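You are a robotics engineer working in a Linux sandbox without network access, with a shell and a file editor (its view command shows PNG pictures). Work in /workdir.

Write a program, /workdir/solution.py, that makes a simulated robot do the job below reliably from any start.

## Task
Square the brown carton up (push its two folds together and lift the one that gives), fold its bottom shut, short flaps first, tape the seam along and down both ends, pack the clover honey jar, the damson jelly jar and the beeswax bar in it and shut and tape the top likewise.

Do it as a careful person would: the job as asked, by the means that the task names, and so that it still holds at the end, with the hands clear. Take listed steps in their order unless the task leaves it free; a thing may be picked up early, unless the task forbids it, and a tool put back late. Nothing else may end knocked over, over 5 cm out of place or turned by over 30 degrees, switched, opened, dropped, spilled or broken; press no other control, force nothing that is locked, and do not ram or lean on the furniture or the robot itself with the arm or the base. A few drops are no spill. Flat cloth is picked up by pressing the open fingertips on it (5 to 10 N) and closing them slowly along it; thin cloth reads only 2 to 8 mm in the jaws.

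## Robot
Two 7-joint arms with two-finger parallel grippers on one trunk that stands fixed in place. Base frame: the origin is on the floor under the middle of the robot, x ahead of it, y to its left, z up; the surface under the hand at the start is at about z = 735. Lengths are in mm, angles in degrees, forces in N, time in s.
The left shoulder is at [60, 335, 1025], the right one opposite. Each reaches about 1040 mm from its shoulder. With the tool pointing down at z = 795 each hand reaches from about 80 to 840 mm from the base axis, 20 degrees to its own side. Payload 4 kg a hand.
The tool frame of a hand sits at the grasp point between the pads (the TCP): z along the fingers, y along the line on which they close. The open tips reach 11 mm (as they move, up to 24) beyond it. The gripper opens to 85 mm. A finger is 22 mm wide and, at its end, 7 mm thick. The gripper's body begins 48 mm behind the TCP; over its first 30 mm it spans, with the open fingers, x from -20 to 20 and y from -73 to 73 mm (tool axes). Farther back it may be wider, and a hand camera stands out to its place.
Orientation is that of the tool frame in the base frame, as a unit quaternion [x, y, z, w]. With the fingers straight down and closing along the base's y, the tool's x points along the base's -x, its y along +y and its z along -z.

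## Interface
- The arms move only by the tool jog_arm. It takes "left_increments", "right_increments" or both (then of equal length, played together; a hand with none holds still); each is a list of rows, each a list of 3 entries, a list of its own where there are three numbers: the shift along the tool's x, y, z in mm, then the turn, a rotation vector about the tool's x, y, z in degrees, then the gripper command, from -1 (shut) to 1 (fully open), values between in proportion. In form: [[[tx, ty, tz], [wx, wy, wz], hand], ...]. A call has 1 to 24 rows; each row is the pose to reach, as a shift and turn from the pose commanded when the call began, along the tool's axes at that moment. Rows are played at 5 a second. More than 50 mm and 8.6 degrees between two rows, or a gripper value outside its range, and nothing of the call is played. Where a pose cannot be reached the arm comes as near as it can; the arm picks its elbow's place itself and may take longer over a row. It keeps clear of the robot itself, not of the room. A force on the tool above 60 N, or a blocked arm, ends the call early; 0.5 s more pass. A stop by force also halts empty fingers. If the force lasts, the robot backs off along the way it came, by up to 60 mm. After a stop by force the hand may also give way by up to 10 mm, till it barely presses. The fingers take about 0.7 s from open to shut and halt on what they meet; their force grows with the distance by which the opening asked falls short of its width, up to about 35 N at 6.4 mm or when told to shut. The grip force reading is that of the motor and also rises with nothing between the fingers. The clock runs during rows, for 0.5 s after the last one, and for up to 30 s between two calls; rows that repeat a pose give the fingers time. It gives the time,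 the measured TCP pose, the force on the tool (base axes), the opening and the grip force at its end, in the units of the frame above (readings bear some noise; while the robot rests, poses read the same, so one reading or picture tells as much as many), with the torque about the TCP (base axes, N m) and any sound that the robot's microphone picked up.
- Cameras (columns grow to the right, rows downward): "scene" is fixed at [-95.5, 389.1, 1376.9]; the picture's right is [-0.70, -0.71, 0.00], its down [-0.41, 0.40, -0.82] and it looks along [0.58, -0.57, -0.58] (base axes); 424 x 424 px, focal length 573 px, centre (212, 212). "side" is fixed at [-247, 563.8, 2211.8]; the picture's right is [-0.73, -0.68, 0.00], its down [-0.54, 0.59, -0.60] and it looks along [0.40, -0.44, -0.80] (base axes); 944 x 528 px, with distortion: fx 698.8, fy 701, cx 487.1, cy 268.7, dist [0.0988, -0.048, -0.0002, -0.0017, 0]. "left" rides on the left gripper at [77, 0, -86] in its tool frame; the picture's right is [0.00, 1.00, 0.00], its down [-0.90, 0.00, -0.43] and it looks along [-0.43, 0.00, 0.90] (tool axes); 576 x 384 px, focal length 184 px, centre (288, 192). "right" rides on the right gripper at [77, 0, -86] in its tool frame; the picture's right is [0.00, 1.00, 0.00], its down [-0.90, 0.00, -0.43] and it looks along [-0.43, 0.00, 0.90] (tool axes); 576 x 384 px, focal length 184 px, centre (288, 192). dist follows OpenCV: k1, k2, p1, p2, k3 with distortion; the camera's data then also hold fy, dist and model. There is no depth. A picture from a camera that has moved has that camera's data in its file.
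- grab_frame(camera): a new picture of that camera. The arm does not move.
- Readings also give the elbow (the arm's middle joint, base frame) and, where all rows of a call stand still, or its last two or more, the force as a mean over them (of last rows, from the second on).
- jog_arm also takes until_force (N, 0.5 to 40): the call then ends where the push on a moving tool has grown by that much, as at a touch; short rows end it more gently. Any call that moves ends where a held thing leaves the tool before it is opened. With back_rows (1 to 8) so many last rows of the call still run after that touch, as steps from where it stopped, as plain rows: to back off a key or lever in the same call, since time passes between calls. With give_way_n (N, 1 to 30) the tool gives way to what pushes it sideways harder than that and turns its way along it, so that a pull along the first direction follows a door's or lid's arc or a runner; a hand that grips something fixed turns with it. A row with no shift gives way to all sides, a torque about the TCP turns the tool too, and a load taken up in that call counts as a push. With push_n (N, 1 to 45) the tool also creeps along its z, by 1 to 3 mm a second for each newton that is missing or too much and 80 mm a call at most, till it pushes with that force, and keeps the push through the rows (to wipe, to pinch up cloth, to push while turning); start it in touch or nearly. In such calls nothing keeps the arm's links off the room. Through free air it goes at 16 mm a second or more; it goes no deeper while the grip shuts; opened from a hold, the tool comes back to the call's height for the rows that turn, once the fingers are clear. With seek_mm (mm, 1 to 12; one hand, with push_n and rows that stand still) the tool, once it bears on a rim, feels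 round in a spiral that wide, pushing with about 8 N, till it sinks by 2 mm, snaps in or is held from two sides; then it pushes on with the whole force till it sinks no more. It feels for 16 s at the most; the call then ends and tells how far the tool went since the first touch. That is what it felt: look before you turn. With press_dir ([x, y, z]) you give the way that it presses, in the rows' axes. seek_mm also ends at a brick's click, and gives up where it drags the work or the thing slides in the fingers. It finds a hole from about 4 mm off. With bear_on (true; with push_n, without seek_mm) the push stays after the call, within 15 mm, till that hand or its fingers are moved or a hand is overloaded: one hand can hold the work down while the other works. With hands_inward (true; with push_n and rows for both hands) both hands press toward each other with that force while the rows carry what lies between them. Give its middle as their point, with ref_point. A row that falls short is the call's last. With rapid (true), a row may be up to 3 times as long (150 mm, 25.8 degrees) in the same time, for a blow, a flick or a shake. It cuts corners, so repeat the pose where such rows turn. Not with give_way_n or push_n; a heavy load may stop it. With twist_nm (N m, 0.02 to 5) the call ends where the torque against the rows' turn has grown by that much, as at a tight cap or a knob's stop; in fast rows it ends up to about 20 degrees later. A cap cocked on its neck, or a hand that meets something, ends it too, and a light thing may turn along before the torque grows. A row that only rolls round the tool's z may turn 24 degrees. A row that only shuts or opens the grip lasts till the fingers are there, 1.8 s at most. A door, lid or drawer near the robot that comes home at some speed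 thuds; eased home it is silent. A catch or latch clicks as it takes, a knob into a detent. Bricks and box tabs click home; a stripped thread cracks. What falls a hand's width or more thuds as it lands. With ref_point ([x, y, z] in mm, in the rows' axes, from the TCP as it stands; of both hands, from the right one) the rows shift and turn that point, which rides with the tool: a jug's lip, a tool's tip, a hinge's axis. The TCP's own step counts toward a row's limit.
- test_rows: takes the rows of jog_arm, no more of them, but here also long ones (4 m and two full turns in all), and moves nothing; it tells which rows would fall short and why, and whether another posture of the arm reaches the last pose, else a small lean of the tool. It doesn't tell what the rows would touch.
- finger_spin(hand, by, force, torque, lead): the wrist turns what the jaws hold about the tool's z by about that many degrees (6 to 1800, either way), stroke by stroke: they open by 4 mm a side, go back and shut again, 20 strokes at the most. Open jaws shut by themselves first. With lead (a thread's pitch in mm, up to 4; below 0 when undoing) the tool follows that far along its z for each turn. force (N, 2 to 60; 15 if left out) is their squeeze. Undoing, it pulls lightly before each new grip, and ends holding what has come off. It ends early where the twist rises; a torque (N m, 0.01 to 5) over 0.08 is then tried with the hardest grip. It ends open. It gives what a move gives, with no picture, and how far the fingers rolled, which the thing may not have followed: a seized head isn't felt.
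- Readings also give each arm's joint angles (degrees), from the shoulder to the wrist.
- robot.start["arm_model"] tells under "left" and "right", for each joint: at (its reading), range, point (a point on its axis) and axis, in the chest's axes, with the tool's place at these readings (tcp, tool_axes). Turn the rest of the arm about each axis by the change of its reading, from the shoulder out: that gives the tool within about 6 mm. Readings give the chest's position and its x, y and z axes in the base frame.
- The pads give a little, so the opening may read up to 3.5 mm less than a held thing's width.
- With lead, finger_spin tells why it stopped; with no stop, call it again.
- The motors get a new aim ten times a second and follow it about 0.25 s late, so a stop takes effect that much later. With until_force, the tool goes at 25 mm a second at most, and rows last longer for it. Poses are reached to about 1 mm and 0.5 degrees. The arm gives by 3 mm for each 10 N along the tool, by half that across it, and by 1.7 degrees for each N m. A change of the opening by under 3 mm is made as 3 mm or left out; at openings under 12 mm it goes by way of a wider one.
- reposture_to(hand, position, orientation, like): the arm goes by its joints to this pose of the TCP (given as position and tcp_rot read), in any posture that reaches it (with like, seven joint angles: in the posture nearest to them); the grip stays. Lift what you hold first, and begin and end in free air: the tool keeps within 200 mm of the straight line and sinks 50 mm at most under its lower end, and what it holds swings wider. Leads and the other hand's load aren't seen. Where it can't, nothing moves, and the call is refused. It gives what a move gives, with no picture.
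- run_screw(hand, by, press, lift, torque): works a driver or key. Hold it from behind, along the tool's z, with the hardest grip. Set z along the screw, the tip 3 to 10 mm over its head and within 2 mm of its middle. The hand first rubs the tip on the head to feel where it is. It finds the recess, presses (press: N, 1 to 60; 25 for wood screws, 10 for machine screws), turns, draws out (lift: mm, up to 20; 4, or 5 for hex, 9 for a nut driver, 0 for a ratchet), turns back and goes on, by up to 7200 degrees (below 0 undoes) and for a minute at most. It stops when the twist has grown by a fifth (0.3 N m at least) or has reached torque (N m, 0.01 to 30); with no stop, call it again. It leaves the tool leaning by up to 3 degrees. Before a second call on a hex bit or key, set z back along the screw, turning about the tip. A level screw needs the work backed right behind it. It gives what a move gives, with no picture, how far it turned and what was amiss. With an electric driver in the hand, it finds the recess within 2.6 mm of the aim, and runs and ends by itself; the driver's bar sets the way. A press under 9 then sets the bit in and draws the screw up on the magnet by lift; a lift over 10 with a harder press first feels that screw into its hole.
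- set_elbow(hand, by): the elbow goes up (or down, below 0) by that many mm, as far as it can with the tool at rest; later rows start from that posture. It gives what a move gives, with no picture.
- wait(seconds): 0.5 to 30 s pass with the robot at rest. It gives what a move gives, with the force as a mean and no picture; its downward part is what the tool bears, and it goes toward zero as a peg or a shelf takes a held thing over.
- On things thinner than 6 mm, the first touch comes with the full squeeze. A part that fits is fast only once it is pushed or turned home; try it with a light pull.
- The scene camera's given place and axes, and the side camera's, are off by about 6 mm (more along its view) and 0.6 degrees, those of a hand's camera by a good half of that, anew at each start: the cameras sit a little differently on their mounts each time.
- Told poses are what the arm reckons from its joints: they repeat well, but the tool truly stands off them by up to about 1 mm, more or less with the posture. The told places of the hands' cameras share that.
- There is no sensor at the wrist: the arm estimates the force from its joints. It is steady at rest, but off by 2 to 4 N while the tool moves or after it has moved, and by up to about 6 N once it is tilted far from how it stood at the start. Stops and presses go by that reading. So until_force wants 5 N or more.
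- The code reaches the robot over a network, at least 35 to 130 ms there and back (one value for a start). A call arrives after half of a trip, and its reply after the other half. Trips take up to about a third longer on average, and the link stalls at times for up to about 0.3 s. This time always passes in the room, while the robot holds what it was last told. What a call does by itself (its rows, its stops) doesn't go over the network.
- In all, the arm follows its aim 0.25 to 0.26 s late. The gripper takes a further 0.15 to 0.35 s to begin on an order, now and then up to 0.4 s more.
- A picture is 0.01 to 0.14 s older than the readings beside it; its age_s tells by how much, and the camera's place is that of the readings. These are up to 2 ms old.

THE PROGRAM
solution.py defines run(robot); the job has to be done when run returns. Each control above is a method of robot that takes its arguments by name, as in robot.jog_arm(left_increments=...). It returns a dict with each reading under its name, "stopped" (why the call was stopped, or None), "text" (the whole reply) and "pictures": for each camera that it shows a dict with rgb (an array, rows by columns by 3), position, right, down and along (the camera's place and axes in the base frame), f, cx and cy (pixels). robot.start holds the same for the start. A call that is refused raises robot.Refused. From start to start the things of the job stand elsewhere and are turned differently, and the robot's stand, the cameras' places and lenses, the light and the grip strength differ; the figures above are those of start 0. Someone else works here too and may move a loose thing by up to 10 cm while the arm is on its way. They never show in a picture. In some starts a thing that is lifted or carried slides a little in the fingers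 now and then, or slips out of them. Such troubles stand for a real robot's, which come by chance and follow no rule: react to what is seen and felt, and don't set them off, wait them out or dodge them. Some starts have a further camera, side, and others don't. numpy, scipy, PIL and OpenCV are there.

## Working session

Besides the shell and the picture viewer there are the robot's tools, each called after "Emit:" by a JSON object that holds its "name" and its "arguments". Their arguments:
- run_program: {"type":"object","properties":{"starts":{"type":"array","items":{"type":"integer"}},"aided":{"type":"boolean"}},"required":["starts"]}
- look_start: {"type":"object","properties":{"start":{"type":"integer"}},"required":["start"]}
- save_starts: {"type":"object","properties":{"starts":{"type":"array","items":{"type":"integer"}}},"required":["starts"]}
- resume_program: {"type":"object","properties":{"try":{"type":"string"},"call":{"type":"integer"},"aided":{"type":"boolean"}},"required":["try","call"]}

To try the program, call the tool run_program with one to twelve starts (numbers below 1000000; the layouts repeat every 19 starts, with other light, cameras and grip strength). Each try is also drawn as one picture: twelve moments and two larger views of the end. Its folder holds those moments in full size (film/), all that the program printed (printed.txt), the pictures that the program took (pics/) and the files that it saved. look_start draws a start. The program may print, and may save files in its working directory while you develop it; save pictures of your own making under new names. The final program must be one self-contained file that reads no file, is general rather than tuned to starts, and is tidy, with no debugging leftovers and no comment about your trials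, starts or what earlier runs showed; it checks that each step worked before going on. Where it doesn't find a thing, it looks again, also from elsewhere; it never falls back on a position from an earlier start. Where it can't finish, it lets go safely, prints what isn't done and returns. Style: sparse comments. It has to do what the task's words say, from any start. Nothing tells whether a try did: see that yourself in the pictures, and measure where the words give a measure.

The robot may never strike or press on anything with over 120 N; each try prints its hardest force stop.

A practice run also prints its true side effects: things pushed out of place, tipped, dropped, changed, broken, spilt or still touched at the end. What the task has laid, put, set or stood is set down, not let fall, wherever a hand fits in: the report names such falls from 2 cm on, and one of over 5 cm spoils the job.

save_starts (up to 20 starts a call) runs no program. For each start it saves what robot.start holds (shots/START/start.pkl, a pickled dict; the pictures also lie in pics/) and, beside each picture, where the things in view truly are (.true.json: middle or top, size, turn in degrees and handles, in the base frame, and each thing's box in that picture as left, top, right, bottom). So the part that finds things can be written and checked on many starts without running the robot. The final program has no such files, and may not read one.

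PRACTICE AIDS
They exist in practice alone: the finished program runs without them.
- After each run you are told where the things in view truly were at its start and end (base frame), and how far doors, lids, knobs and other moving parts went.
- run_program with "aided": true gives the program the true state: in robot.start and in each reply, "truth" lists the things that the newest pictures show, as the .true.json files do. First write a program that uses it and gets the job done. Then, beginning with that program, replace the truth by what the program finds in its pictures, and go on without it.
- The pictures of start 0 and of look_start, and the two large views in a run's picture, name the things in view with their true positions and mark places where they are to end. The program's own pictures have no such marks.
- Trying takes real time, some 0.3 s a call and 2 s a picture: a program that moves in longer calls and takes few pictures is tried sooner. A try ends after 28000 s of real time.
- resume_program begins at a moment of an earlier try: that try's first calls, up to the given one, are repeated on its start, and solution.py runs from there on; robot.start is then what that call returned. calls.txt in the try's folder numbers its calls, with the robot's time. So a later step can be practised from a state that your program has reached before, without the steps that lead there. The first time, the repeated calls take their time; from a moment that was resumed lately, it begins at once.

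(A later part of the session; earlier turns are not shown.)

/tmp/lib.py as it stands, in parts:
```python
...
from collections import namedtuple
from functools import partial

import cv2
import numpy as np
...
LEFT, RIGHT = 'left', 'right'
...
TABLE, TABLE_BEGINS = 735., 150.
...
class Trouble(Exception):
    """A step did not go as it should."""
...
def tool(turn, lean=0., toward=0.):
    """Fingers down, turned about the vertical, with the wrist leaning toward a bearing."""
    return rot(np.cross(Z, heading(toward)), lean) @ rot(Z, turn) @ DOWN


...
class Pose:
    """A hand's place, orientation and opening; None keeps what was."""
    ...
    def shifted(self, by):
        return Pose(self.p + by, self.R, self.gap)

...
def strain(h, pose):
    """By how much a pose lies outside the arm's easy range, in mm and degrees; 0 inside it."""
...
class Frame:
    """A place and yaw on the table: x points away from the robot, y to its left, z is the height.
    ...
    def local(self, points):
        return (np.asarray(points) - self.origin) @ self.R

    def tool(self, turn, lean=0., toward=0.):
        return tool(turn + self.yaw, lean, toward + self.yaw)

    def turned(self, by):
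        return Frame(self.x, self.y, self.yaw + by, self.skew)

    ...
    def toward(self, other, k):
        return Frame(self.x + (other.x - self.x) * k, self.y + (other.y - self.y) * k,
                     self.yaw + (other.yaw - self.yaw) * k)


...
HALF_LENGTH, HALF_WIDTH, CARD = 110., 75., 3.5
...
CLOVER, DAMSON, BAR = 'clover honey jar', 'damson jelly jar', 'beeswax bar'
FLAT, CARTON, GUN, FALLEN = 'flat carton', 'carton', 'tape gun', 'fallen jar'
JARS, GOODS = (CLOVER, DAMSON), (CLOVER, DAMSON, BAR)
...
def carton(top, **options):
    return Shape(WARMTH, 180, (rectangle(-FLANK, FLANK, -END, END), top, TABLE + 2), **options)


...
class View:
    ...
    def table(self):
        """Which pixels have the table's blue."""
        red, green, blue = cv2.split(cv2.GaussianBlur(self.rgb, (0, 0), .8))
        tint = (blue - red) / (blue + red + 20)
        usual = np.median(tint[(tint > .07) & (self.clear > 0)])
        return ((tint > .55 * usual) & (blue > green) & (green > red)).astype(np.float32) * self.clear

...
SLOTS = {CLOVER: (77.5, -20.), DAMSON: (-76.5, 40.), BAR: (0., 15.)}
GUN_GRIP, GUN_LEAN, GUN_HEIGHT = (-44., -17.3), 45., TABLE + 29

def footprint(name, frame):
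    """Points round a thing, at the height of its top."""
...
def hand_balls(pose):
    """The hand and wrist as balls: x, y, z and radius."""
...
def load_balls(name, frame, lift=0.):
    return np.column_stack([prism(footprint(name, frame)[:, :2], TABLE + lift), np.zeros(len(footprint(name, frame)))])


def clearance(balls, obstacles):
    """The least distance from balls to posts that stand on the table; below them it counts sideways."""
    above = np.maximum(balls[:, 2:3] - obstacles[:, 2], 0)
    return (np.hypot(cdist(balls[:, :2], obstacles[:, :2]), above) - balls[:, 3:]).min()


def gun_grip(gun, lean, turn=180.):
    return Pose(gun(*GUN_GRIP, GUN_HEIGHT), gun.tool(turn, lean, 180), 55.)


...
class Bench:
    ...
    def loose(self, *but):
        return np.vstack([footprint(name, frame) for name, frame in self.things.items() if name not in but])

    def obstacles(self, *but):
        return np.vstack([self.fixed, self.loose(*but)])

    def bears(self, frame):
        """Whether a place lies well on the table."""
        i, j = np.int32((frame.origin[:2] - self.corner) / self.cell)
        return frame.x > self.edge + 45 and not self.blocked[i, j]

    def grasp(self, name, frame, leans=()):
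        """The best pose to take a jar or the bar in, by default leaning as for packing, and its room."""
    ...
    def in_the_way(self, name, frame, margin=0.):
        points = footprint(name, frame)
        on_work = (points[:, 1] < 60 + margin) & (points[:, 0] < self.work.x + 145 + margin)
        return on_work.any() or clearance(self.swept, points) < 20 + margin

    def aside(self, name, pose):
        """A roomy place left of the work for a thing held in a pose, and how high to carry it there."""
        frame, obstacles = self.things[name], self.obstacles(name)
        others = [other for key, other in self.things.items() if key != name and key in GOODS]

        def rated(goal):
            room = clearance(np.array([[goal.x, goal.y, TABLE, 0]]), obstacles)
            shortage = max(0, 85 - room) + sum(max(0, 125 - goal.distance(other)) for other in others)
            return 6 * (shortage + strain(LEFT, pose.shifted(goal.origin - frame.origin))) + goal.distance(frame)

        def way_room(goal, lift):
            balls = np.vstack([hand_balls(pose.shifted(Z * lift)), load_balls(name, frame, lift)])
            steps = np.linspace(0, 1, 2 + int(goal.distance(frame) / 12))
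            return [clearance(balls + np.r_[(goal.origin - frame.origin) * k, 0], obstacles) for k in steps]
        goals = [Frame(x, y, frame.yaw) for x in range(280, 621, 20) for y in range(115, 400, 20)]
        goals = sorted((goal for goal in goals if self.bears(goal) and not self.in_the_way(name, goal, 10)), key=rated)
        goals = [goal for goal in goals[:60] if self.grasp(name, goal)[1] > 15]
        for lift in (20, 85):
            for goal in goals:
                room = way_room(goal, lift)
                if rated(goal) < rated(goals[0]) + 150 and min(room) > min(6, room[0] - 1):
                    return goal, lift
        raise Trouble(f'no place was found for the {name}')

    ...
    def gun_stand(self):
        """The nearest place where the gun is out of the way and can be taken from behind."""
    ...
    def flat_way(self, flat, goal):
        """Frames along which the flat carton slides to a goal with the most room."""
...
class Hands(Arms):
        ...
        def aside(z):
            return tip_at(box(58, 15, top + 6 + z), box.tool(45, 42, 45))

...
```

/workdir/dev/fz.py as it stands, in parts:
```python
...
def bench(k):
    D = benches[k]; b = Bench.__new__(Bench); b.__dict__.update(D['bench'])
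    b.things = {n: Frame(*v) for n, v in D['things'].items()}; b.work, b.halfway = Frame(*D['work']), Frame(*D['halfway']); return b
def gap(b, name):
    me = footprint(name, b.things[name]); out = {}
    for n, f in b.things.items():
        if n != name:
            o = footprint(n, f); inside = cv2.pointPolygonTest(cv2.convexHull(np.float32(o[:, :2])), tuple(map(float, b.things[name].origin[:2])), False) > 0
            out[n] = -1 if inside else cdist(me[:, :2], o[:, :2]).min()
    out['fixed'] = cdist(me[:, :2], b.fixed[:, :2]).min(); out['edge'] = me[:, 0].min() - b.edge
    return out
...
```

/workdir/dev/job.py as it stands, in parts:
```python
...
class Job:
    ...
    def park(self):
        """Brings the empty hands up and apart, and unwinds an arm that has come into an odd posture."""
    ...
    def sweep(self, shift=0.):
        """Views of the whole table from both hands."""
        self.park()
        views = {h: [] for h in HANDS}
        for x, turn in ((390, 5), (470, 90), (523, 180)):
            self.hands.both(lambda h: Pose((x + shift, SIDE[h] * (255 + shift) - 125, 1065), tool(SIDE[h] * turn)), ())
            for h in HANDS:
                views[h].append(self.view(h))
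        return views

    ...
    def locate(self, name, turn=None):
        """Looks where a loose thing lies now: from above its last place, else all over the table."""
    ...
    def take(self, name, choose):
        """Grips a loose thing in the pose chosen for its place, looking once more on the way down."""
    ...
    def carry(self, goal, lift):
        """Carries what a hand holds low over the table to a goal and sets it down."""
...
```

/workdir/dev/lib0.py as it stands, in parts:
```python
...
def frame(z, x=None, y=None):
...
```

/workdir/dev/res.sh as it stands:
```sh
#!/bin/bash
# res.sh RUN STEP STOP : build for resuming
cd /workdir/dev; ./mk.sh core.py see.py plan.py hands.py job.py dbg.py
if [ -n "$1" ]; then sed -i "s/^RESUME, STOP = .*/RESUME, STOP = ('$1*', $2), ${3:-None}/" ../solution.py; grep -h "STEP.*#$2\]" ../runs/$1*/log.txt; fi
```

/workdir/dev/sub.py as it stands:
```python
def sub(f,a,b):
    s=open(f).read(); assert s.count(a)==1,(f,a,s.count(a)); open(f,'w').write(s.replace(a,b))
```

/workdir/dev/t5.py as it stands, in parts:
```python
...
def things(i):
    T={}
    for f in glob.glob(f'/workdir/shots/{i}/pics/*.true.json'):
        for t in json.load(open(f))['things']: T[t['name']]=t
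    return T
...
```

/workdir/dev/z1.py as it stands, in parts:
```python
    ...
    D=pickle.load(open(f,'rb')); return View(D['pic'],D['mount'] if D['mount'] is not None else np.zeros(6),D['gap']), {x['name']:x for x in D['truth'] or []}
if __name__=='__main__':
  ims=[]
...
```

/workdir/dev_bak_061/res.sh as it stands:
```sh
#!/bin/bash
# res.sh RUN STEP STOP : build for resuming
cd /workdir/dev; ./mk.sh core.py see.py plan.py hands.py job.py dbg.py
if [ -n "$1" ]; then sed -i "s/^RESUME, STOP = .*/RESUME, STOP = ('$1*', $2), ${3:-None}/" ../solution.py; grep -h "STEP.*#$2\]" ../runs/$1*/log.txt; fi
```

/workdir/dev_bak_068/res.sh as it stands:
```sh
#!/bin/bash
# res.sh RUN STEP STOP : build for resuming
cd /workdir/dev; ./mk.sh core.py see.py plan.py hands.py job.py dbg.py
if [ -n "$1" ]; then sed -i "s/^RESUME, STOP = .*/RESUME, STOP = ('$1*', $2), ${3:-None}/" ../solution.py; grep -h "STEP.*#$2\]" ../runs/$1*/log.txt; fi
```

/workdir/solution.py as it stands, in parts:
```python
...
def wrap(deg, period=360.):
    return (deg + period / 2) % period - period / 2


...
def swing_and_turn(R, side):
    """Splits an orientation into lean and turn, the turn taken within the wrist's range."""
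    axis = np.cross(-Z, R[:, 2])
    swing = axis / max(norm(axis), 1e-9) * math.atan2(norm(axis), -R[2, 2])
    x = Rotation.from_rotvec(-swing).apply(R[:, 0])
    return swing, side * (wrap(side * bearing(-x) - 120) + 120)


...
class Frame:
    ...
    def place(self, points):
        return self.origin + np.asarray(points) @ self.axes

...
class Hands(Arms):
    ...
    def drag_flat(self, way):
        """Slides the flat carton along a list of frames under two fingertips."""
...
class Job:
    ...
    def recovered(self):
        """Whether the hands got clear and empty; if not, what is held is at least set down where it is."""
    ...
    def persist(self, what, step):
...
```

```bash
cd /workdir/dev; cat > fz2.py <<'E'
import sys
sys.argv.append('x')
exec(open('fz.py').read())
def sample(seed):
    r = np.random.default_rng(seed); k = seed % 19; b = bench(k)
    while True:
        b.things = {}
        f = b.things[FLAT] = Frame(r.uniform(350, 620), r.uniform(-320, 0), r.uniform(-40, 40) if r.random() < .8 else r.uniform(-90, 90))
        g = gap(b, FLAT)
        if g['fixed'] < 10 or g['edge'] < -55 or not b.bears(f) or clearance(load_balls(FLAT, f), b.fixed) < 10: continue
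        if any(cv2.pointPolygonTest(cv2.convexHull(np.float32(footprint(FLAT, f)[:, :2])), (float(p[0]), float(p[1])), False) > 0 for p in b.fixed[::5]): continue
        ok = True
        for n in (GUN, *GOODS):
            for _ in range(200):
                if n == GUN:
                    t = b.things[n] = Frame(r.uniform(380, 580), f.y - r.uniform(250, 490), r.uniform(-20, 30)); g = gap(b, n)
                    if -625 < t.y < -415 and g[FLAT] > 1 and g['fixed'] > 55 and g['edge'] > 30 and b.bears(t): break
                else:
                    t = b.things[n] = Frame(r.uniform(220, 690), f.y + r.uniform(80, 420), r.uniform(-90, 90) * (n == BAR)); g = gap(b, n)
                    if -50 < t.y < 320 and g[FLAT] > 8 and g['fixed'] > 35 and g['edge'] > 30 and min([99] + [v for m, v in g.items() if m in GOODS]) > 25 and b.bears(t): break
            else: ok = False; break
        if ok: return b
def goods(b): return sorted(set(GOODS) & set(b.things), key=lambda n: -b.things[n].y)
def make_room(b, notes):
    for name in goods(b):
        if b.in_the_way(name, b.things[name]) or b.grasp(name, b.things[name])[1] < 6:
            pose, room = b.grasp(name, b.things[name], (0, 20, 35, -20))
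            c = clearance(hand_balls(pose), b.loose(name))
            if c < -3: raise Trouble(f'no room to grip {name} {c:.0f}')
            if room < 0: notes.append(f'tight {name[:4]} {room:.0f}')
            b.things[name], lift = b.aside(name, pose); b.moves += 1
def trial(seed):
    b = sample(seed); notes = []; b.moves = 0
    start = {n[:4]: (round(f.x), round(f.y), round(f.yaw)) for n, f in b.things.items()}
    try:
        make_room(b, notes)
        gun = b.things[GUN]
        if not (gun.y < -605 and gun.x < 570 and -5 < gun.yaw < 32 and strain(RIGHT, gun_grip(gun, GUN_LEAN)) < 8):
            c = clearance(hand_balls(gun_grip(gun, 0, 180)), b.loose(GUN))
            if c < -3: notes.append(f'GUNGRIP {c:.0f}')
            goal = b.gun_stand(); room = [clearance(load_balls(GUN, gun.toward(goal, k)), b.obstacles(GUN)) for k in np.linspace(0, 1, 12)]
            if min(room) < min(4, room[0] - 1): notes.append(f'gunway {min(room):.0f}')
            b.things[GUN] = goal
        make_room(b, notes)
        flat = b.things[FLAT]; goal = Frame(b.work.x, b.work.y - HALF_WIDTH)
        while True:
            step = goal if abs(flat.yaw) < 80 else goal.turned(flat.yaw - 70 * np.sign(flat.yaw))
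            way = [flat] + b.flat_way(flat, step)
            for what, obs in (('fixed', b.fixed), ('loose', b.loose(FLAT))):
                depth = max(max(cv2.pointPolygonTest(cv2.convexHull(np.float32(footprint(FLAT, f)[:, :2])), (float(p[0]), float(p[1])), True) for p in obs[cdist(obs[:, :2], [f.origin[:2]])[:, 0].argsort()[:300]]) for f in way)
                if depth > 3: notes.append(f'flatway-{what} {depth:.0f}')
            flat = step
            if step is goal: break
        b.things[FLAT] = goal
        make_room(b, notes); del b.things[FLAT]; b.things[CARTON] = b.work
        for name in GOODS:
            make_room(b, notes)
            pose, room = b.grasp(name, b.things[name])
            if room < 0: notes.append(f'pack {name[:4]} {room:.0f}')
            del b.things[name]
    except Trouble as t: notes.append('TROUBLE ' + str(t))
    return seed, b.moves, notes, start
if __name__ == '__main__':
    with mp.Pool(8) as p: R = p.map(trial, range(int(sys.argv[1]), int(sys.argv[2])))
    print('moves', np.bincount([r[1] for r in R]), 'flagged', sum(bool(r[2]) for r in R), 'trouble', sum('TROUBLE' in str(r[2]) for r in R), 'of', len(R))
    for s, m, n, st in R:
        if n: print(s, s % 19, m, n, str(st).replace("'", ''))
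E
nproc; export OMP_NUM_THREADS=1 OPENBLAS_NUM_THREADS=1; time python fz2.py 0 190 | cut -c1-230
```

```text
2
moves [57 62 45 26] flagged 11 trouble 2 of 190
13 13 1 ['TROUBLE no room to grip beeswax bar -6'] {flat: (490, -283, 0), tape: (573, -546, 26), clov: (459, 109, 0), dams: (434, 30, 0), bees: (353, 39, 83)}
31 12 3 ['tight bees -11'] {flat: (437, -307, 10), tape: (501, -613, 0), clov: (421, -13, 0), dams: (403, 106, 0), bees: (539, 102, 86)}
59 2 0 ['TROUBLE no place was found for the beeswax bar'] {flat: (378, -21, 17), tape: (405, -485, 19), clov: (528, 140, 0), dams: (512, 304, 0), bees: (324, 247, -24)}
62 5 1 ['tight bees -1'] {flat: (515, -81, -17), tape: (519, -553, 6), clov: (631, 280, 0), dams: (520, 289, 0), bees: (485, 211, -11)}
65 8 1 ['tight bees -1'] {flat: (500, 0, 3), tape: (532, -488, 11), clov: (466, 231, 0), dams: (360, 313, 0), bees: (679, 156, 0)}
79 3 2 ['tight bees -1'] {flat: (374, -280, -10), tape: (504, -556, -18), clov: (493, 111, 0), dams: (421, -15, 0), bees: (506, -2, -87)}
93 17 2 ['gunway 1'] {flat: (529, -302, -11), tape: (533, -560, 29), clov: (621, 96, 0), dams: (578, 20, 0), bees: (424, 13, 26)}
116 2 0 ['flatway-fixed 11', 'flatway-fixed 11'] {flat: (397, -39, 81), tape: (405, -474, 13), clov: (440, 149, 0), dams: (546, 303, 0), bees: (652, 292, 35)}
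125 11 2 ['tight bees -2'] {flat: (437, -282, 19), tape: (464, -539, 20), clov: (440, 89, 0), dams: (645, 69, 0), bees: (617, -11, -16)}
129 15 3 ['tight bees -10'] {flat: (417, -304, 29), tape: (501, -619, 27), clov: (366, -9, 0), dams: (305, 44, 0), bees: (537, 46, -83)}
167 15 1 ['tight bees -2'] {flat: (381, -112, -28), tape: (539, -453, -1), clov: (599, 281, 0), dams: (401, 263, 0), bees: (649, 210, 6)}
real	3m11.343s
user	6m6.897s
sys	0m9.037s
```

```bash
cd /workdir/dev; cat > fz3.py <<'E'
exec(open('fz2.py').read().split("if __name__")[0])
for seed, name in ((59, BAR), (13, BAR), (31, BAR), (129, BAR)):
    b = sample(seed); f = b.things[name]
    print(seed, 'in way', b.in_the_way(name, f), 'pack room', b.grasp(name, f)[1], 'move room', b.grasp(name, f, (0, 20, 35, -20))[1])
    for t in f.yaw + np.arange(-720, 721, 180):
        if -15 <= t <= 310:
            for lean in (0, 15, 20, 35, -20):
                pose = Pose(f(0, 0, TABLE + 28), tool(t, lean, t), 70.)
                print('   ', round(t), lean, 'fixed', round(clearance(hand_balls(pose), b.fixed)), 'loose', round(clearance(hand_balls(pose), b.loose(name))), 'strain', round(strain(LEFT, pose)), round(strain(LEFT, pose.shifted(Z * 200))))
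E
python fz3.py
```

```text
59 in way False pack room -63.206123901351134 move room 25.0
    156 0 fixed 166 loose 47 strain 8 0
    156 15 fixed 161 loose 47 strain 88 0
    156 20 fixed 150 loose 47 strain 115 3
    156 35 fixed 119 loose 47 strain 187 73
    156 -20 fixed 172 loose 45 strain 0 0
13 in way True pack room -13.84889464413116 move room -6.45115765259985
    83 0 fixed 205 loose -14 strain 0 0
    83 15 fixed 204 loose -14 strain 0 0
    83 20 fixed 203 loose -14 strain 0 0
    83 35 fixed 202 loose -9 strain 0 0
    83 -20 fixed 208 loose -11 strain 0 0
    263 0 fixed 205 loose -14 strain 0 0
    263 15 fixed 207 loose -13 strain 0 0
    263 20 fixed 208 loose -11 strain 0 0
    263 35 fixed 210 loose -6 strain 0 0
    263 -20 fixed 203 loose -14 strain 0 0
31 in way True pack room -10.952025238558578 move room -10.50308349187357
    86 0 fixed -11 loose 37 strain 0 0
    86 15 fixed -11 loose 39 strain 0 0
    86 20 fixed -11 loose 39 strain 0 0
    86 35 fixed -11 loose 42 strain 0 0
    86 -20 fixed -14 loose 38 strain 0 0
    266 0 fixed -11 loose 37 strain 0 0
    266 15 fixed -14 loose 37 strain 0 0
    266 20 fixed -14 loose 38 strain 0 0
    266 35 fixed -13 loose 39 strain 0 0
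    266 -20 fixed -11 loose 39 strain 0 0
129 in way True pack room -11.417035275664327 move room -9.612822414549795
    97 0 fixed -13 loose 82 strain 0 0
    97 15 fixed -11 loose 85 strain 0 0
    97 20 fixed -11 loose 86 strain 0 0
    97 35 fixed -10 loose 90 strain 0 0
    97 -20 fixed -10 loose 78 strain 0 0
    277 0 fixed -13 loose 82 strain 0 0
    277 15 fixed -9 loose 79 strain 0 0
    277 20 fixed -10 loose 78 strain 0 0
    277 35 fixed -11 loose 77 strain 0 6
    277 -20 fixed -11 loose 86 strain 0 0
```

```bash
cd /workdir/dev; grep -n "gun_home" job.py; python - <<'E'
from sub import sub
sub('core.py', "from functools import partial\n", "from functools import partial\nfrom itertools import islice\n")
sub('plan.py', """        goals = [goal for goal in goals[:60] if self.grasp(name, goal)[1] > 15]
""", """        goals = list(islice((goal for goal in goals if self.grasp(name, goal)[1] > 15), 60))
""")
sub('plan.py', """    def aside(self, name, pose):
""", """    def hemming_in(self, name):
        \"\"\"The goods that leave the hand no room to take a thing.\"\"\"
        balls = hand_balls(self.grasp(name, self.things[name], ANY_LEAN)[0])
        return [other for other, frame in self.things.items()
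                if other in GOODS and other != name and clearance(balls, footprint(other, frame)) < 0]

    def aside(self, name, pose):
""")
sub('plan.py', "GUN_GRIP, GUN_LEAN, GUN_HEIGHT =", "ANY_LEAN = (0, 20, 35, -20)\nGUN_GRIP, GUN_LEAN, GUN_HEIGHT =")
sub('job.py', """                self.park()
                _, pose = self.take(name, lambda frame: bench.grasp(name, frame, (0, 20, 35, -20))[0])
                self.carry(*bench.aside(name, pose))
                if bench.in_the_way(name, self.locate(name, 90)):
                    raise Trouble(f'the {name} is still in the way')
                self.park()
""", """                for thing in bench.hemming_in(name) + [name]:
                    self.move_aside(thing)

    def move_aside(self, name):
        bench = self.bench
        self.park()
        _, pose = self.take(name, lambda frame: bench.grasp(name, frame, ANY_LEAN)[0])
        self.carry(*bench.aside(name, pose))
        if bench.in_the_way(name, self.locate(name, 90)):
            raise Trouble(f'the {name} is still in the way')
        self.park()
""")
sub('fz2.py', """            pose, room = b.grasp(name, b.things[name], (0, 20, 35, -20))
            c = clearance(hand_balls(pose), b.loose(name))
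            if c < -3: raise Trouble(f'no room to grip {name} {c:.0f}')
            if room < 0: notes.append(f'tight {name[:4]} {room:.0f}')
            b.things[name], lift = b.aside(name, pose); b.moves += 1
""", """          for name in b.hemming_in(name) + [name]:
            pose, room = b.grasp(name, b.things[name], (0, 20, 35, -20))
            c = clearance(hand_balls(pose), b.loose(name))
            if c < -3: raise Trouble(f'no room to grip {name} {c:.0f}')
            if room < -4: notes.append(f'tight {name[:4]} {room:.0f}')
            b.things[name], lift = b.aside(name, pose); b.moves += 1
""")
sub('fz2.py', "mp.Pool(8)", "mp.Pool(2)")
E
cat core.py see.py plan.py hands.py > /tmp/lib.py
export OMP_NUM_THREADS=1 OPENBLAS_NUM_THREADS=1; time python fz2.py 0 480 | cut -c1-230
```

```text
14:        self.bench = self.box = self.overhead = self.gun_home = self.held = None
192:                self.gun_home = self.gun_home or frame
411:        home = self.gun_home
moves [124 159 127  70] flagged 9 trouble 0 of 480
31 12 3 ['tight bees -11'] {flat: (437, -307, 10), tape: (501, -613, 0), clov: (421, -13, 0), dams: (403, 106, 0), bees: (539, 102, 86)}
93 17 2 ['gunway 1'] {flat: (529, -302, -11), tape: (533, -560, 29), clov: (621, 96, 0), dams: (578, 20, 0), bees: (424, 13, 26)}
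116 2 0 ['flatway-fixed 11', 'flatway-fixed 11'] {flat: (397, -39, 81), tape: (405, -474, 13), clov: (440, 149, 0), dams: (546, 303, 0), bees: (652, 292, 35)}
129 15 3 ['tight bees -10'] {flat: (417, -304, 29), tape: (501, -619, 27), clov: (366, -9, 0), dams: (305, 44, 0), bees: (537, 46, -83)}
194 4 1 ['flatway-loose 89'] {flat: (476, -14, -15), tape: (409, -463, 6), clov: (242, 186, 0), dams: (457, 273, 0), bees: (348, 293, 14)}
230 2 1 ['flatway-fixed 29', 'flatway-fixed 29'] {flat: (352, -155, 89), tape: (460, -565, 17), clov: (658, 92, 0), dams: (412, 10, 0), bees: (557, 259, -12)}
297 12 2 ['gunway 0'] {flat: (370, -232, -16), tape: (408, -489, 25), clov: (456, 157, 0), dams: (292, 44, 0), bees: (428, 66, 27)}
301 16 3 ['gunway 1'] {flat: (458, -256, 34), tape: (429, -510, 12), clov: (502, 74, 0), dams: (316, 127, 0), bees: (609, -15, -79)}
451 14 3 ['gunway 1'] {flat: (366, -311, -22), tape: (405, -595, 27), clov: (559, 81, 0), dams: (286, 86, 0), bees: (413, 8, 31)}
real	7m49.094s
user	15m19.117s
sys	0m5.950s
```

```bash
cd /workdir/dev; python - <<'E'
from sub import sub
sub('plan.py', """        \"\"\"Whether a place lies well on the table.\"\"\"
        i, j = np.int32((frame.origin[:2] - self.corner) / self.cell)
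        return frame.x > self.edge + 45 and not self.blocked[i, j]
""", """        \"\"\"Whether a place lies well on the table and off the flat carton.\"\"\"
        i, j = np.int32((frame.origin[:2] - self.corner) / self.cell)
        on_flat = FLAT in self.things and (abs(self.things[FLAT].local(frame.origin)[:2]) < (165, 225)).all()
        return frame.x > self.edge + 45 and not self.blocked[i, j] and not on_flat
""")
s = open('fz2.py').read().replace('b.bears(f)', 'bears(b, f)').replace('b.bears(t)', 'bears(b, t)').replace('def sample(seed):', '''def bears(b, f):
    i, j = np.int32((f.origin[:2] - b.corner) / b.cell); return f.x > b.edge + 45 and not b.blocked[i, j]
def sample(seed):''')
open('fz2.py', 'w').write(s)
E
cat core.py see.py plan.py hands.py > /tmp/lib.py; export OMP_NUM_THREADS=1 OPENBLAS_NUM_THREADS=1; python fz2.py 194 195; time python fz2.py 480 980 | cut -c1-230
```

```text
moves [0 1] flagged 0 trouble 0 of 1
moves [135 158 131  76] flagged 6 trouble 0 of 500
601 12 2 ['tight bees -5'] {flat: (434, -5, -1), tape: (557, -442, -6), clov: (496, 300, 0), dams: (337, 247, 0), bees: (639, 180, -12)}
663 17 2 ['gunway 1'] {flat: (567, -305, -26), tape: (540, -584, 28), clov: (492, 86, 0), dams: (669, -25, 0), bees: (461, -25, 51)}
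708 5 2 ['gunway 1'] {flat: (490, -217, -30), tape: (508, -468, 22), clov: (433, 102, 0), dams: (518, 101, 0), bees: (628, 13, -53)}
762 2 3 ['tight bees -4'] {flat: (353, -261, 17), tape: (431, -610, 1), clov: (403, 65, 0), dams: (269, -18, 0), bees: (672, 87, 8)}
961 11 1 ['gunway 1'] {flat: (471, -297, -29), tape: (492, -548, -1), clov: (552, 89, 0), dams: (643, 51, 0), bees: (510, -9, 30)}
973 4 1 ['tight bees -5'] {flat: (384, -120, 9), tape: (385, -421, -15), clov: (639, 44, 0), dams: (403, 199, 0), bees: (311, 216, -78)}
real	9m8.272s
user	16m25.240s
sys	1m40.429s
```

```bash
cd /workdir/dev; cat > hook_shuffle.py <<'E'


def apart(b, name, frame):
    me = footprint(name, frame); out = {}
    for n, f in b.things.items():
        if n != name:
            o = footprint(n, f); inside = cv2.pointPolygonTest(cv2.convexHull(np.float32(o[:, :2])), (frame.x, frame.y), False) > 0
            out[n] = -1 if inside else cdist(me[:, :2], o[:, :2]).min()
    out['fixed'] = cdist(me[:, :2], b.fixed[:, :2]).min(); out['edge'] = me[:, 0].min() - b.edge
    return out


def shuffle(self):
    hands = self.hands
    self.persist('find', self.survey)
    self.persist('room', self.ready_gun)
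    b = self.bench
    r = np.random.default_rng(int(self.robot.start['pictures']['left']['rgb'].sum()))
    target = r.choice([-1, 1]) * r.choice([r.uniform(45, 100), r.uniform(45, 100), r.uniform(100, 180)])
    ahead = b.fixed[(abs(b.fixed[:, 1] + 230) < 200) & (b.fixed[:, 0] > 480), 0].min(initial=900)
    x = max(min(450, ahead - 232), b.edge + 75)
    for _ in range(5):
        flat = self.locate(FLAT); flat = Frame(flat.x, flat.y, wrap(flat.yaw))
        if abs(wrap(target - flat.yaw)) < 12: break
        step = Frame(x, -240, flat.yaw + np.clip(target - flat.yaw, -60, 60))
        hands.drag_flat([flat] + b.flat_way(flat, step)); b.things[FLAT] = step; self.park()
    flat = b.things[FLAT]
    for name in sorted(GOODS, key=lambda n: b.things[n].y):
        try:
            frame, pose = self.take(name, lambda frame: b.grasp(name, frame, ANY_LEAN)[0])
            turn = swing_and_turn(pose.R, 1)[1]
            for _ in range(3000):
                by = r.uniform(-70, 70) * (name == BAR)
                t = Frame(r.uniform(220, 690), flat.y + r.uniform(150, 560), frame.yaw + by); g = apart(b, name, t)
                there = Pose(t.place(frame.local(pose.p)), t.R @ frame.R.T @ pose.R, pose.gap)
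                if (-50 < t.y < 320 and g[FLAT] > 8 and g['fixed'] > 35 and g['edge'] > 30 and min(g.get(m, 99) for m in GOODS) > 25 and 0 < turn + by < 290
                        and not strain(LEFT, there) and not strain(LEFT, there.shifted(Z * 85)) and clearance(hand_balls(there), b.obstacles(name)) > 3): break
            else: t = frame
            self.carry(t, 85); self.park()
        except Trouble as t:
            print('shuffle', name, t); self.recovered()
    for _ in range(300):
        t = Frame(r.uniform(380, 580), r.uniform(-625, -480), r.uniform(-35, 45)); g = apart(b, GUN, t)
        if g[FLAT] > 10 and g['fixed'] > 55 and g['edge'] > 30:
            self.gun_home = t; self.persist('gun', self.tidy); break
    print('shuffled', round(target), {k[:4]: (round(f.x), round(f.y), round(f.yaw)) for k, f in b.things.items()}, hands.reading['clock'])
    self.bench = self.box = self.gun_home = None
    _job(self)
_job = Job.run
Job.run = shuffle
E
./res.sh; cat hook_shuffle.py >> ../solution.py; python -m py_compile ../solution.py
```

```text
(no output)
```

Emit:
{"name": "run_program", "arguments": {"starts": [114,115,117,118,120,121,122,124,126,128], "aided": true}}

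```text
start 114: the program crashed; ended at 174 s after 102 calls; force stops 0; side effects: none; picture: runs/073_start114/film.png
truly, at the start (base frame, mm): brown carton middle [499.0, -106.0, 737.0], turned -100.0 degrees; clover honey jar middle [410.0, 66.0, 768.0], turned 76.0 degrees; brown carton inside top [455.0, -98.0, 813.0], turned -100.0 degrees; damson jelly jar middle [304.0, 23.0, 768.0], turned 44.0 degrees; beeswax bar middle [659.0, 30.0, 747.0], turned 131.0 degrees; brown carton back wall middle [473.0, -254.0, 746.0], turned to 178.0 degrees (shut 90.0, open 0.0); brown carton right wall middle [467.0, -288.0, 739.0], turned to 2.0 degrees (shut 90.0, open 0.0); brown carton left wall middle [505.0, -71.0, 743.0], turned to 2.0 degrees (shut 90.0, open 0.0); brown carton back bottom flap middle [385.0, -238.0, 746.0], turned to 0.0 degrees (shut 90.0, open 0.0); brown carton left bottom flap middle [421.0, -57.0, 743.0], turned to 0.0 degrees (shut 90.0, open 0.0); brown carton right bottom flap middle [383.0, -273.0, 739.0], turned to -0.0 degrees (shut 90.0, open 0.0); brown carton back top flap middle [560.0, -269.0, 746.0], turned to 0.0 degrees (shut 90.0, open 0.0); brown carton right top flap middle [550.0, -303.0, 739.0], turned to -0.0 degrees (shut 90.0, open 0.0); brown carton left top flap middle [589.0, -86.0, 743.0], turned to 0.0 degrees (shut 90.0, open 0.0); brown carton front bottom flap middle [411.0, -90.0, 737.0], turned to 0.0 degrees (shut 90.0, open 0.0); carton leaflet middle [738.0, -299.0, 868.0], turned -90.0 degrees
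truly, at the end (base frame, mm): clover honey jar middle [459.0, 134.0, 768.0], turned 76.0 degrees; brown carton inside top [456.0, -171.0, 813.0], turned -155.0 degrees; damson jelly jar middle [380.0, 235.0, 768.0], turned 43.0 degrees; beeswax bar middle [659.0, 30.0, 747.0], turned 131.0 degrees; brown carton left wall middle [506.0, -196.0, 743.0], turned to 2.0 degrees (shut 90.0, open 0.0); brown carton back wall middle [339.0, -275.0, 746.0], turned to 178.0 degrees (shut 90.0, open 0.0); brown carton right wall middle [307.0, -290.0, 739.0], turned to 2.0 degrees (shut 90.0, open 0.0); brown carton left bottom flap middle [470.0, -119.0, 743.0], turned to 0.0 degrees (shut 90.0, open 0.0); brown carton left top flap middle [542.0, -273.0, 743.0], turned to 0.0 degrees (shut 90.0, open 0.0); brown carton front bottom flap middle [437.0, -131.0, 737.0], turned to 0.0 degrees (shut 90.0, open 0.0); brown carton front top flap middle [512.0, -292.0, 737.0], turned to 0.0 degrees (shut 90.0, open 0.0); brown carton back bottom flap middle [301.0, -194.0, 746.0], turned to 0.0 degrees (shut 90.0, open 0.0); brown carton right bottom flap middle [271.0, -213.0, 739.0], turned to -0.0 degrees (shut 90.0, open 0.0); brown carton back top flap middle [377.0, -355.0, 746.0], turned to 0.0 degrees (shut 90.0, open 0.0); brown carton right top flap middle [343.0, -367.0, 739.0], turned to -0.0 degrees (shut 90.0, open 0.0); carton leaflet middle [738.0, -299.0, 868.0], turned -90.0 degrees
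truly, parts that move: brown carton back wall turns from 90 (shut) to 0 (open) degrees: 178 at the start, 178 to 178 on the way, 178 at the end; brown carton right wall turns from 90 (shut) to 0 (open) degrees: 2 at the start, 2 to 2 on the way, 2 at the end; brown carton left wall turns from 90 (shut) to 0 (open) degrees: 2 at the start, 2 to 2 on the way, 2 at the end; brown carton back bottom flap turns from 90 (shut) to 0 (open) degrees: 0 at the start, 0 to 0 on the way, 0 at the end; brown carton left bottom flap turns from 90 (shut) to 0 (open) degrees: 0 at the start, 0 to 0 on the way, 0 at the end; brown carton right bottom flap turns from 90 (shut) to 0 (open) degrees: -0 at the start, -0 to -0 on the way, -0 at the end; brown carton back top flap turns from 90 (shut) to 0 (open) degrees: 0 at the start, 0 to 0 on the way, 0 at the end; brown carton right top flap turns from 90 (shut) to 0 (open) degrees: -0 at the start, -0 to -0 on the way, -0 at the end
Traceback (most recent call last):
  File "solution.py", line 1811, in run
    t = time.time(); _run(Counting(robot)); print('real', round(time.time() - t))
                     ~~~~^^^^^^^^^^^^^^^^^
  File "solution.py", line 1707, in run
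    Job(robot).run()
    ~~~~~~~~~~~~~~^^
  File "solution.py", line 1837, in shuffle
    hands.drag_flat([flat] + b.flat_way(flat, step)); b.things[FLAT] = step; self.park()
    ~~~~~~~~~~~~~~~^^^^^^^^^^^^^^^^^^^^^^^^^^^^^^^^^
  File "solution.py", line 917, in drag_flat
    self.both(on, (way[0], TABLE + 200), (way[0], TABLE + 40))
    ~~~~~~~~~^^^^^^^^^^^^^^^^^^^^^^^^^^^^^^^^^^^^^^^^^^^^^^^^^
  File "solution.py", line 271, in both
    self.move({h: [pose(h, *a) for a in args] for h in HANDS}, **options)
    ~~~~~~~~~^^^^^^^^^^^^^^^^^^^^^^^^^^^^^^^^^^^^^^^^^^^^^^^^^^^^^^^^^^^^
  File "solution.py", line 264, in move
    raise Trouble(stopped)
<run_path>.Trouble: the right hand is out of reach

start 115: the program ran to its end; ended at 1242 s after 605 calls; force stops 0; side effects: none; picture: runs/073_start115/film.png
truly, at the start (base frame, mm): brown carton middle [350.0, 59.0, 737.0], turned -59.0 degrees; clover honey jar middle [514.0, 164.0, 768.0], turned -23.0 degrees; brown carton inside top [311.0, 36.0, 813.0], turned -59.0 degrees; damson jelly jar middle [458.0, 269.0, 768.0], turned 63.0 degrees; beeswax bar middle [298.0, 303.0, 747.0], turned 15.0 degrees; brown carton back wall middle [427.0, -70.0, 746.0], turned to 178.0 degrees (shut 90.0, open 0.0); brown carton back top flap middle [503.0, -24.0, 746.0], turned to 0.0 degrees (shut 90.0, open 0.0); brown carton back bottom flap middle [351.0, -116.0, 746.0], turned to 0.0 degrees (shut 90.0, open 0.0); brown carton right bottom flap middle [372.0, -144.0, 739.0], turned to -0.0 degrees (shut 90.0, open 0.0); brown carton front top flap middle [426.0, 104.0, 737.0], turned to 0.0 degrees (shut 90.0, open 0.0); brown carton left wall middle [331.0, 89.0, 743.0], turned to 2.0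 degrees (shut 90.0, open 0.0); brown carton left top flap middle [404.0, 133.0, 743.0], turned to 0.0 degrees (shut 90.0, open 0.0); brown carton front bottom flap middle [273.0, 13.0, 737.0], turned to 0.0 degrees (shut 90.0, open 0.0); carton leaflet middle [736.0, -140.0, 868.0], turned -97.0 degrees; brown carton left bottom flap middle [259.0, 45.0, 743.0], turned to 0.0 degrees (shut 90.0, open 0.0); red tape gun middle [406.0, -431.0, 764.0], turned 19.0 degrees
truly, at the end (base frame, mm): brown carton middle [515.0, -174.0, 787.0], turned -67.0 degrees; brown carton inside top [444.0, -203.0, 743.0], turned -67.0 degrees; damson jelly jar middle [475.0, -277.0, 775.0], turned 71.0 degrees; beeswax bar middle [445.0, -206.0, 754.0], turned 113.0 degrees; brown carton right top flap middle [472.0, -275.0, 834.0], turned to 90.0 degrees (shut 90.0, open 0.0); brown carton right wall middle [489.0, -309.0, 787.0], turned to 87.5 degrees (shut 90.0, open 0.0); red tape gun middle [427.0, -602.0, 764.0], turned 10.0 degrees; brown carton back top flap middle [411.0, -224.0, 838.0], turned to 90.3 degrees (shut 90.0, open 0.0); brown carton left top flap middle [418.0, -138.0, 834.0], turned to 90.0 degrees (shut 90.0, open 0.0); brown carton front top flap middle [479.0, -188.0, 838.0], turned to 90.3 degrees (shut 90.0, open 0.0); brown carton left wall middle [402.0, -103.0, 787.0], turned to 87.5 degrees (shut 90.0, open 0.0); brown carton back wall middle [376.0, -239.0, 787.0], turned to 92.5 degrees (shut 90.0, open 0.0); brown carton right bottom flap middle [472.0, -275.0, 740.0], turned to 89.7 degrees (shut 90.0, open 0.0); brown carton back bottom flap middle [411.0, -224.0, 737.0], turned to 90.0 degrees (shut 90.0, open 0.0); brown carton left bottom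 flap middle [418.0, -138.0, 740.0], turned to 89.7 degrees (shut 90.0, open 0.0); brown carton front bottom flap middle [479.0, -188.0, 737.0], turned to 90.0 degrees (shut 90.0, open 0.0)
truly, parts that move: brown carton back wall turns from 90 (shut) to 0 (open) degrees: 178 at the start, 47.7 to 178 on the way, 92.5 at the end; brown carton back top flap turns from 90 (shut) to 0 (open) degrees: 0 at the start, -0.5 to 90.3 on the way, 90.3 at the end; brown carton back bottom flap turns from 90 (shut) to 0 (open) degrees: 0 at the start, 0 to 90.3 on the way, 90 at the end; brown carton right bottom flap turns from 90 (shut) to 0 (open) degrees: -0 at the start, -0.1 to 149.7 on the way, 89.7 at the end; brown carton front top flap turns from 90 (shut) to 0 (open) degrees: 0 at the start, 0 to 90.9 on the way, 90.3 at the end; brown carton left wall turns from 90 (shut) to 0 (open) degrees: 2 at the start, 2 to 132.3 on the way, 87.5 at the end; brown carton left top flap turns from 90 (shut) to 0 (open) degrees: 0 at the start, 0 to 110.7 on the way, 90 at the end; brown carton front bottom flap turns from 90 (shut) to 0 (open) degrees: 0 at the start, 0 to 90.3 on the way, 90 at the end
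shuffled 46 {'flat': (393, -234, 45), 'tape': (428, -602, 10), 'clov': (454, 10, 1), 'dams': (449, 138, 0), 'bees': (568, 72, 57)} 269.1
Done.
real 2003

start 117: the program crashed; ended at 146 s after 93 calls; force stops 0; side effects: porch carton back is still touched; porch carton left is still touched; picture: runs/073_start117/film.png
truly, at the start (base frame, mm): brown carton middle [399.0, -126.0, 737.0], turned -100.0 degrees; clover honey jar middle [320.0, 67.0, 768.0], turned -147.0 degrees; brown carton inside top [355.0, -117.0, 813.0], turned -100.0 degrees; damson jelly jar middle [464.0, 112.0, 768.0], turned -32.0 degrees; beeswax bar middle [608.0, 82.0, 747.0], turned 107.0 degrees; brown carton back top flap middle [459.0, -289.0, 746.0], turned to 0.0 degrees (shut 90.0, open 0.0); brown carton front top flap middle [486.0, -142.0, 737.0], turned to 0.0 degrees (shut 90.0, open 0.0); carton leaflet middle [723.0, -201.0, 868.0], turned -85.0 degrees; brown carton back wall middle [372.0, -273.0, 746.0], turned to 178.0 degrees (shut 90.0, open 0.0); brown carton left top flap middle [489.0, -106.0, 743.0], turned to 0.0 degrees (shut 90.0, open 0.0); brown carton left wall middle [405.0, -91.0, 743.0], turned to 2.0 degrees (shut 90.0, open 0.0); brown carton back bottom flap middle [285.0, -257.0, 746.0], turned to 0.0 degrees (shut 90.0, open 0.0); brown carton front bottom flap middle [312.0, -109.0, 737.0], turned to 0.0 degrees (shut 90.0, open 0.0); brown carton left bottom flap middle [322.0, -76.0, 743.0], turned to 0.0 degrees (shut 90.0, open 0.0); red tape gun middle [548.0, -518.0, 764.0], turned 3.0 degrees
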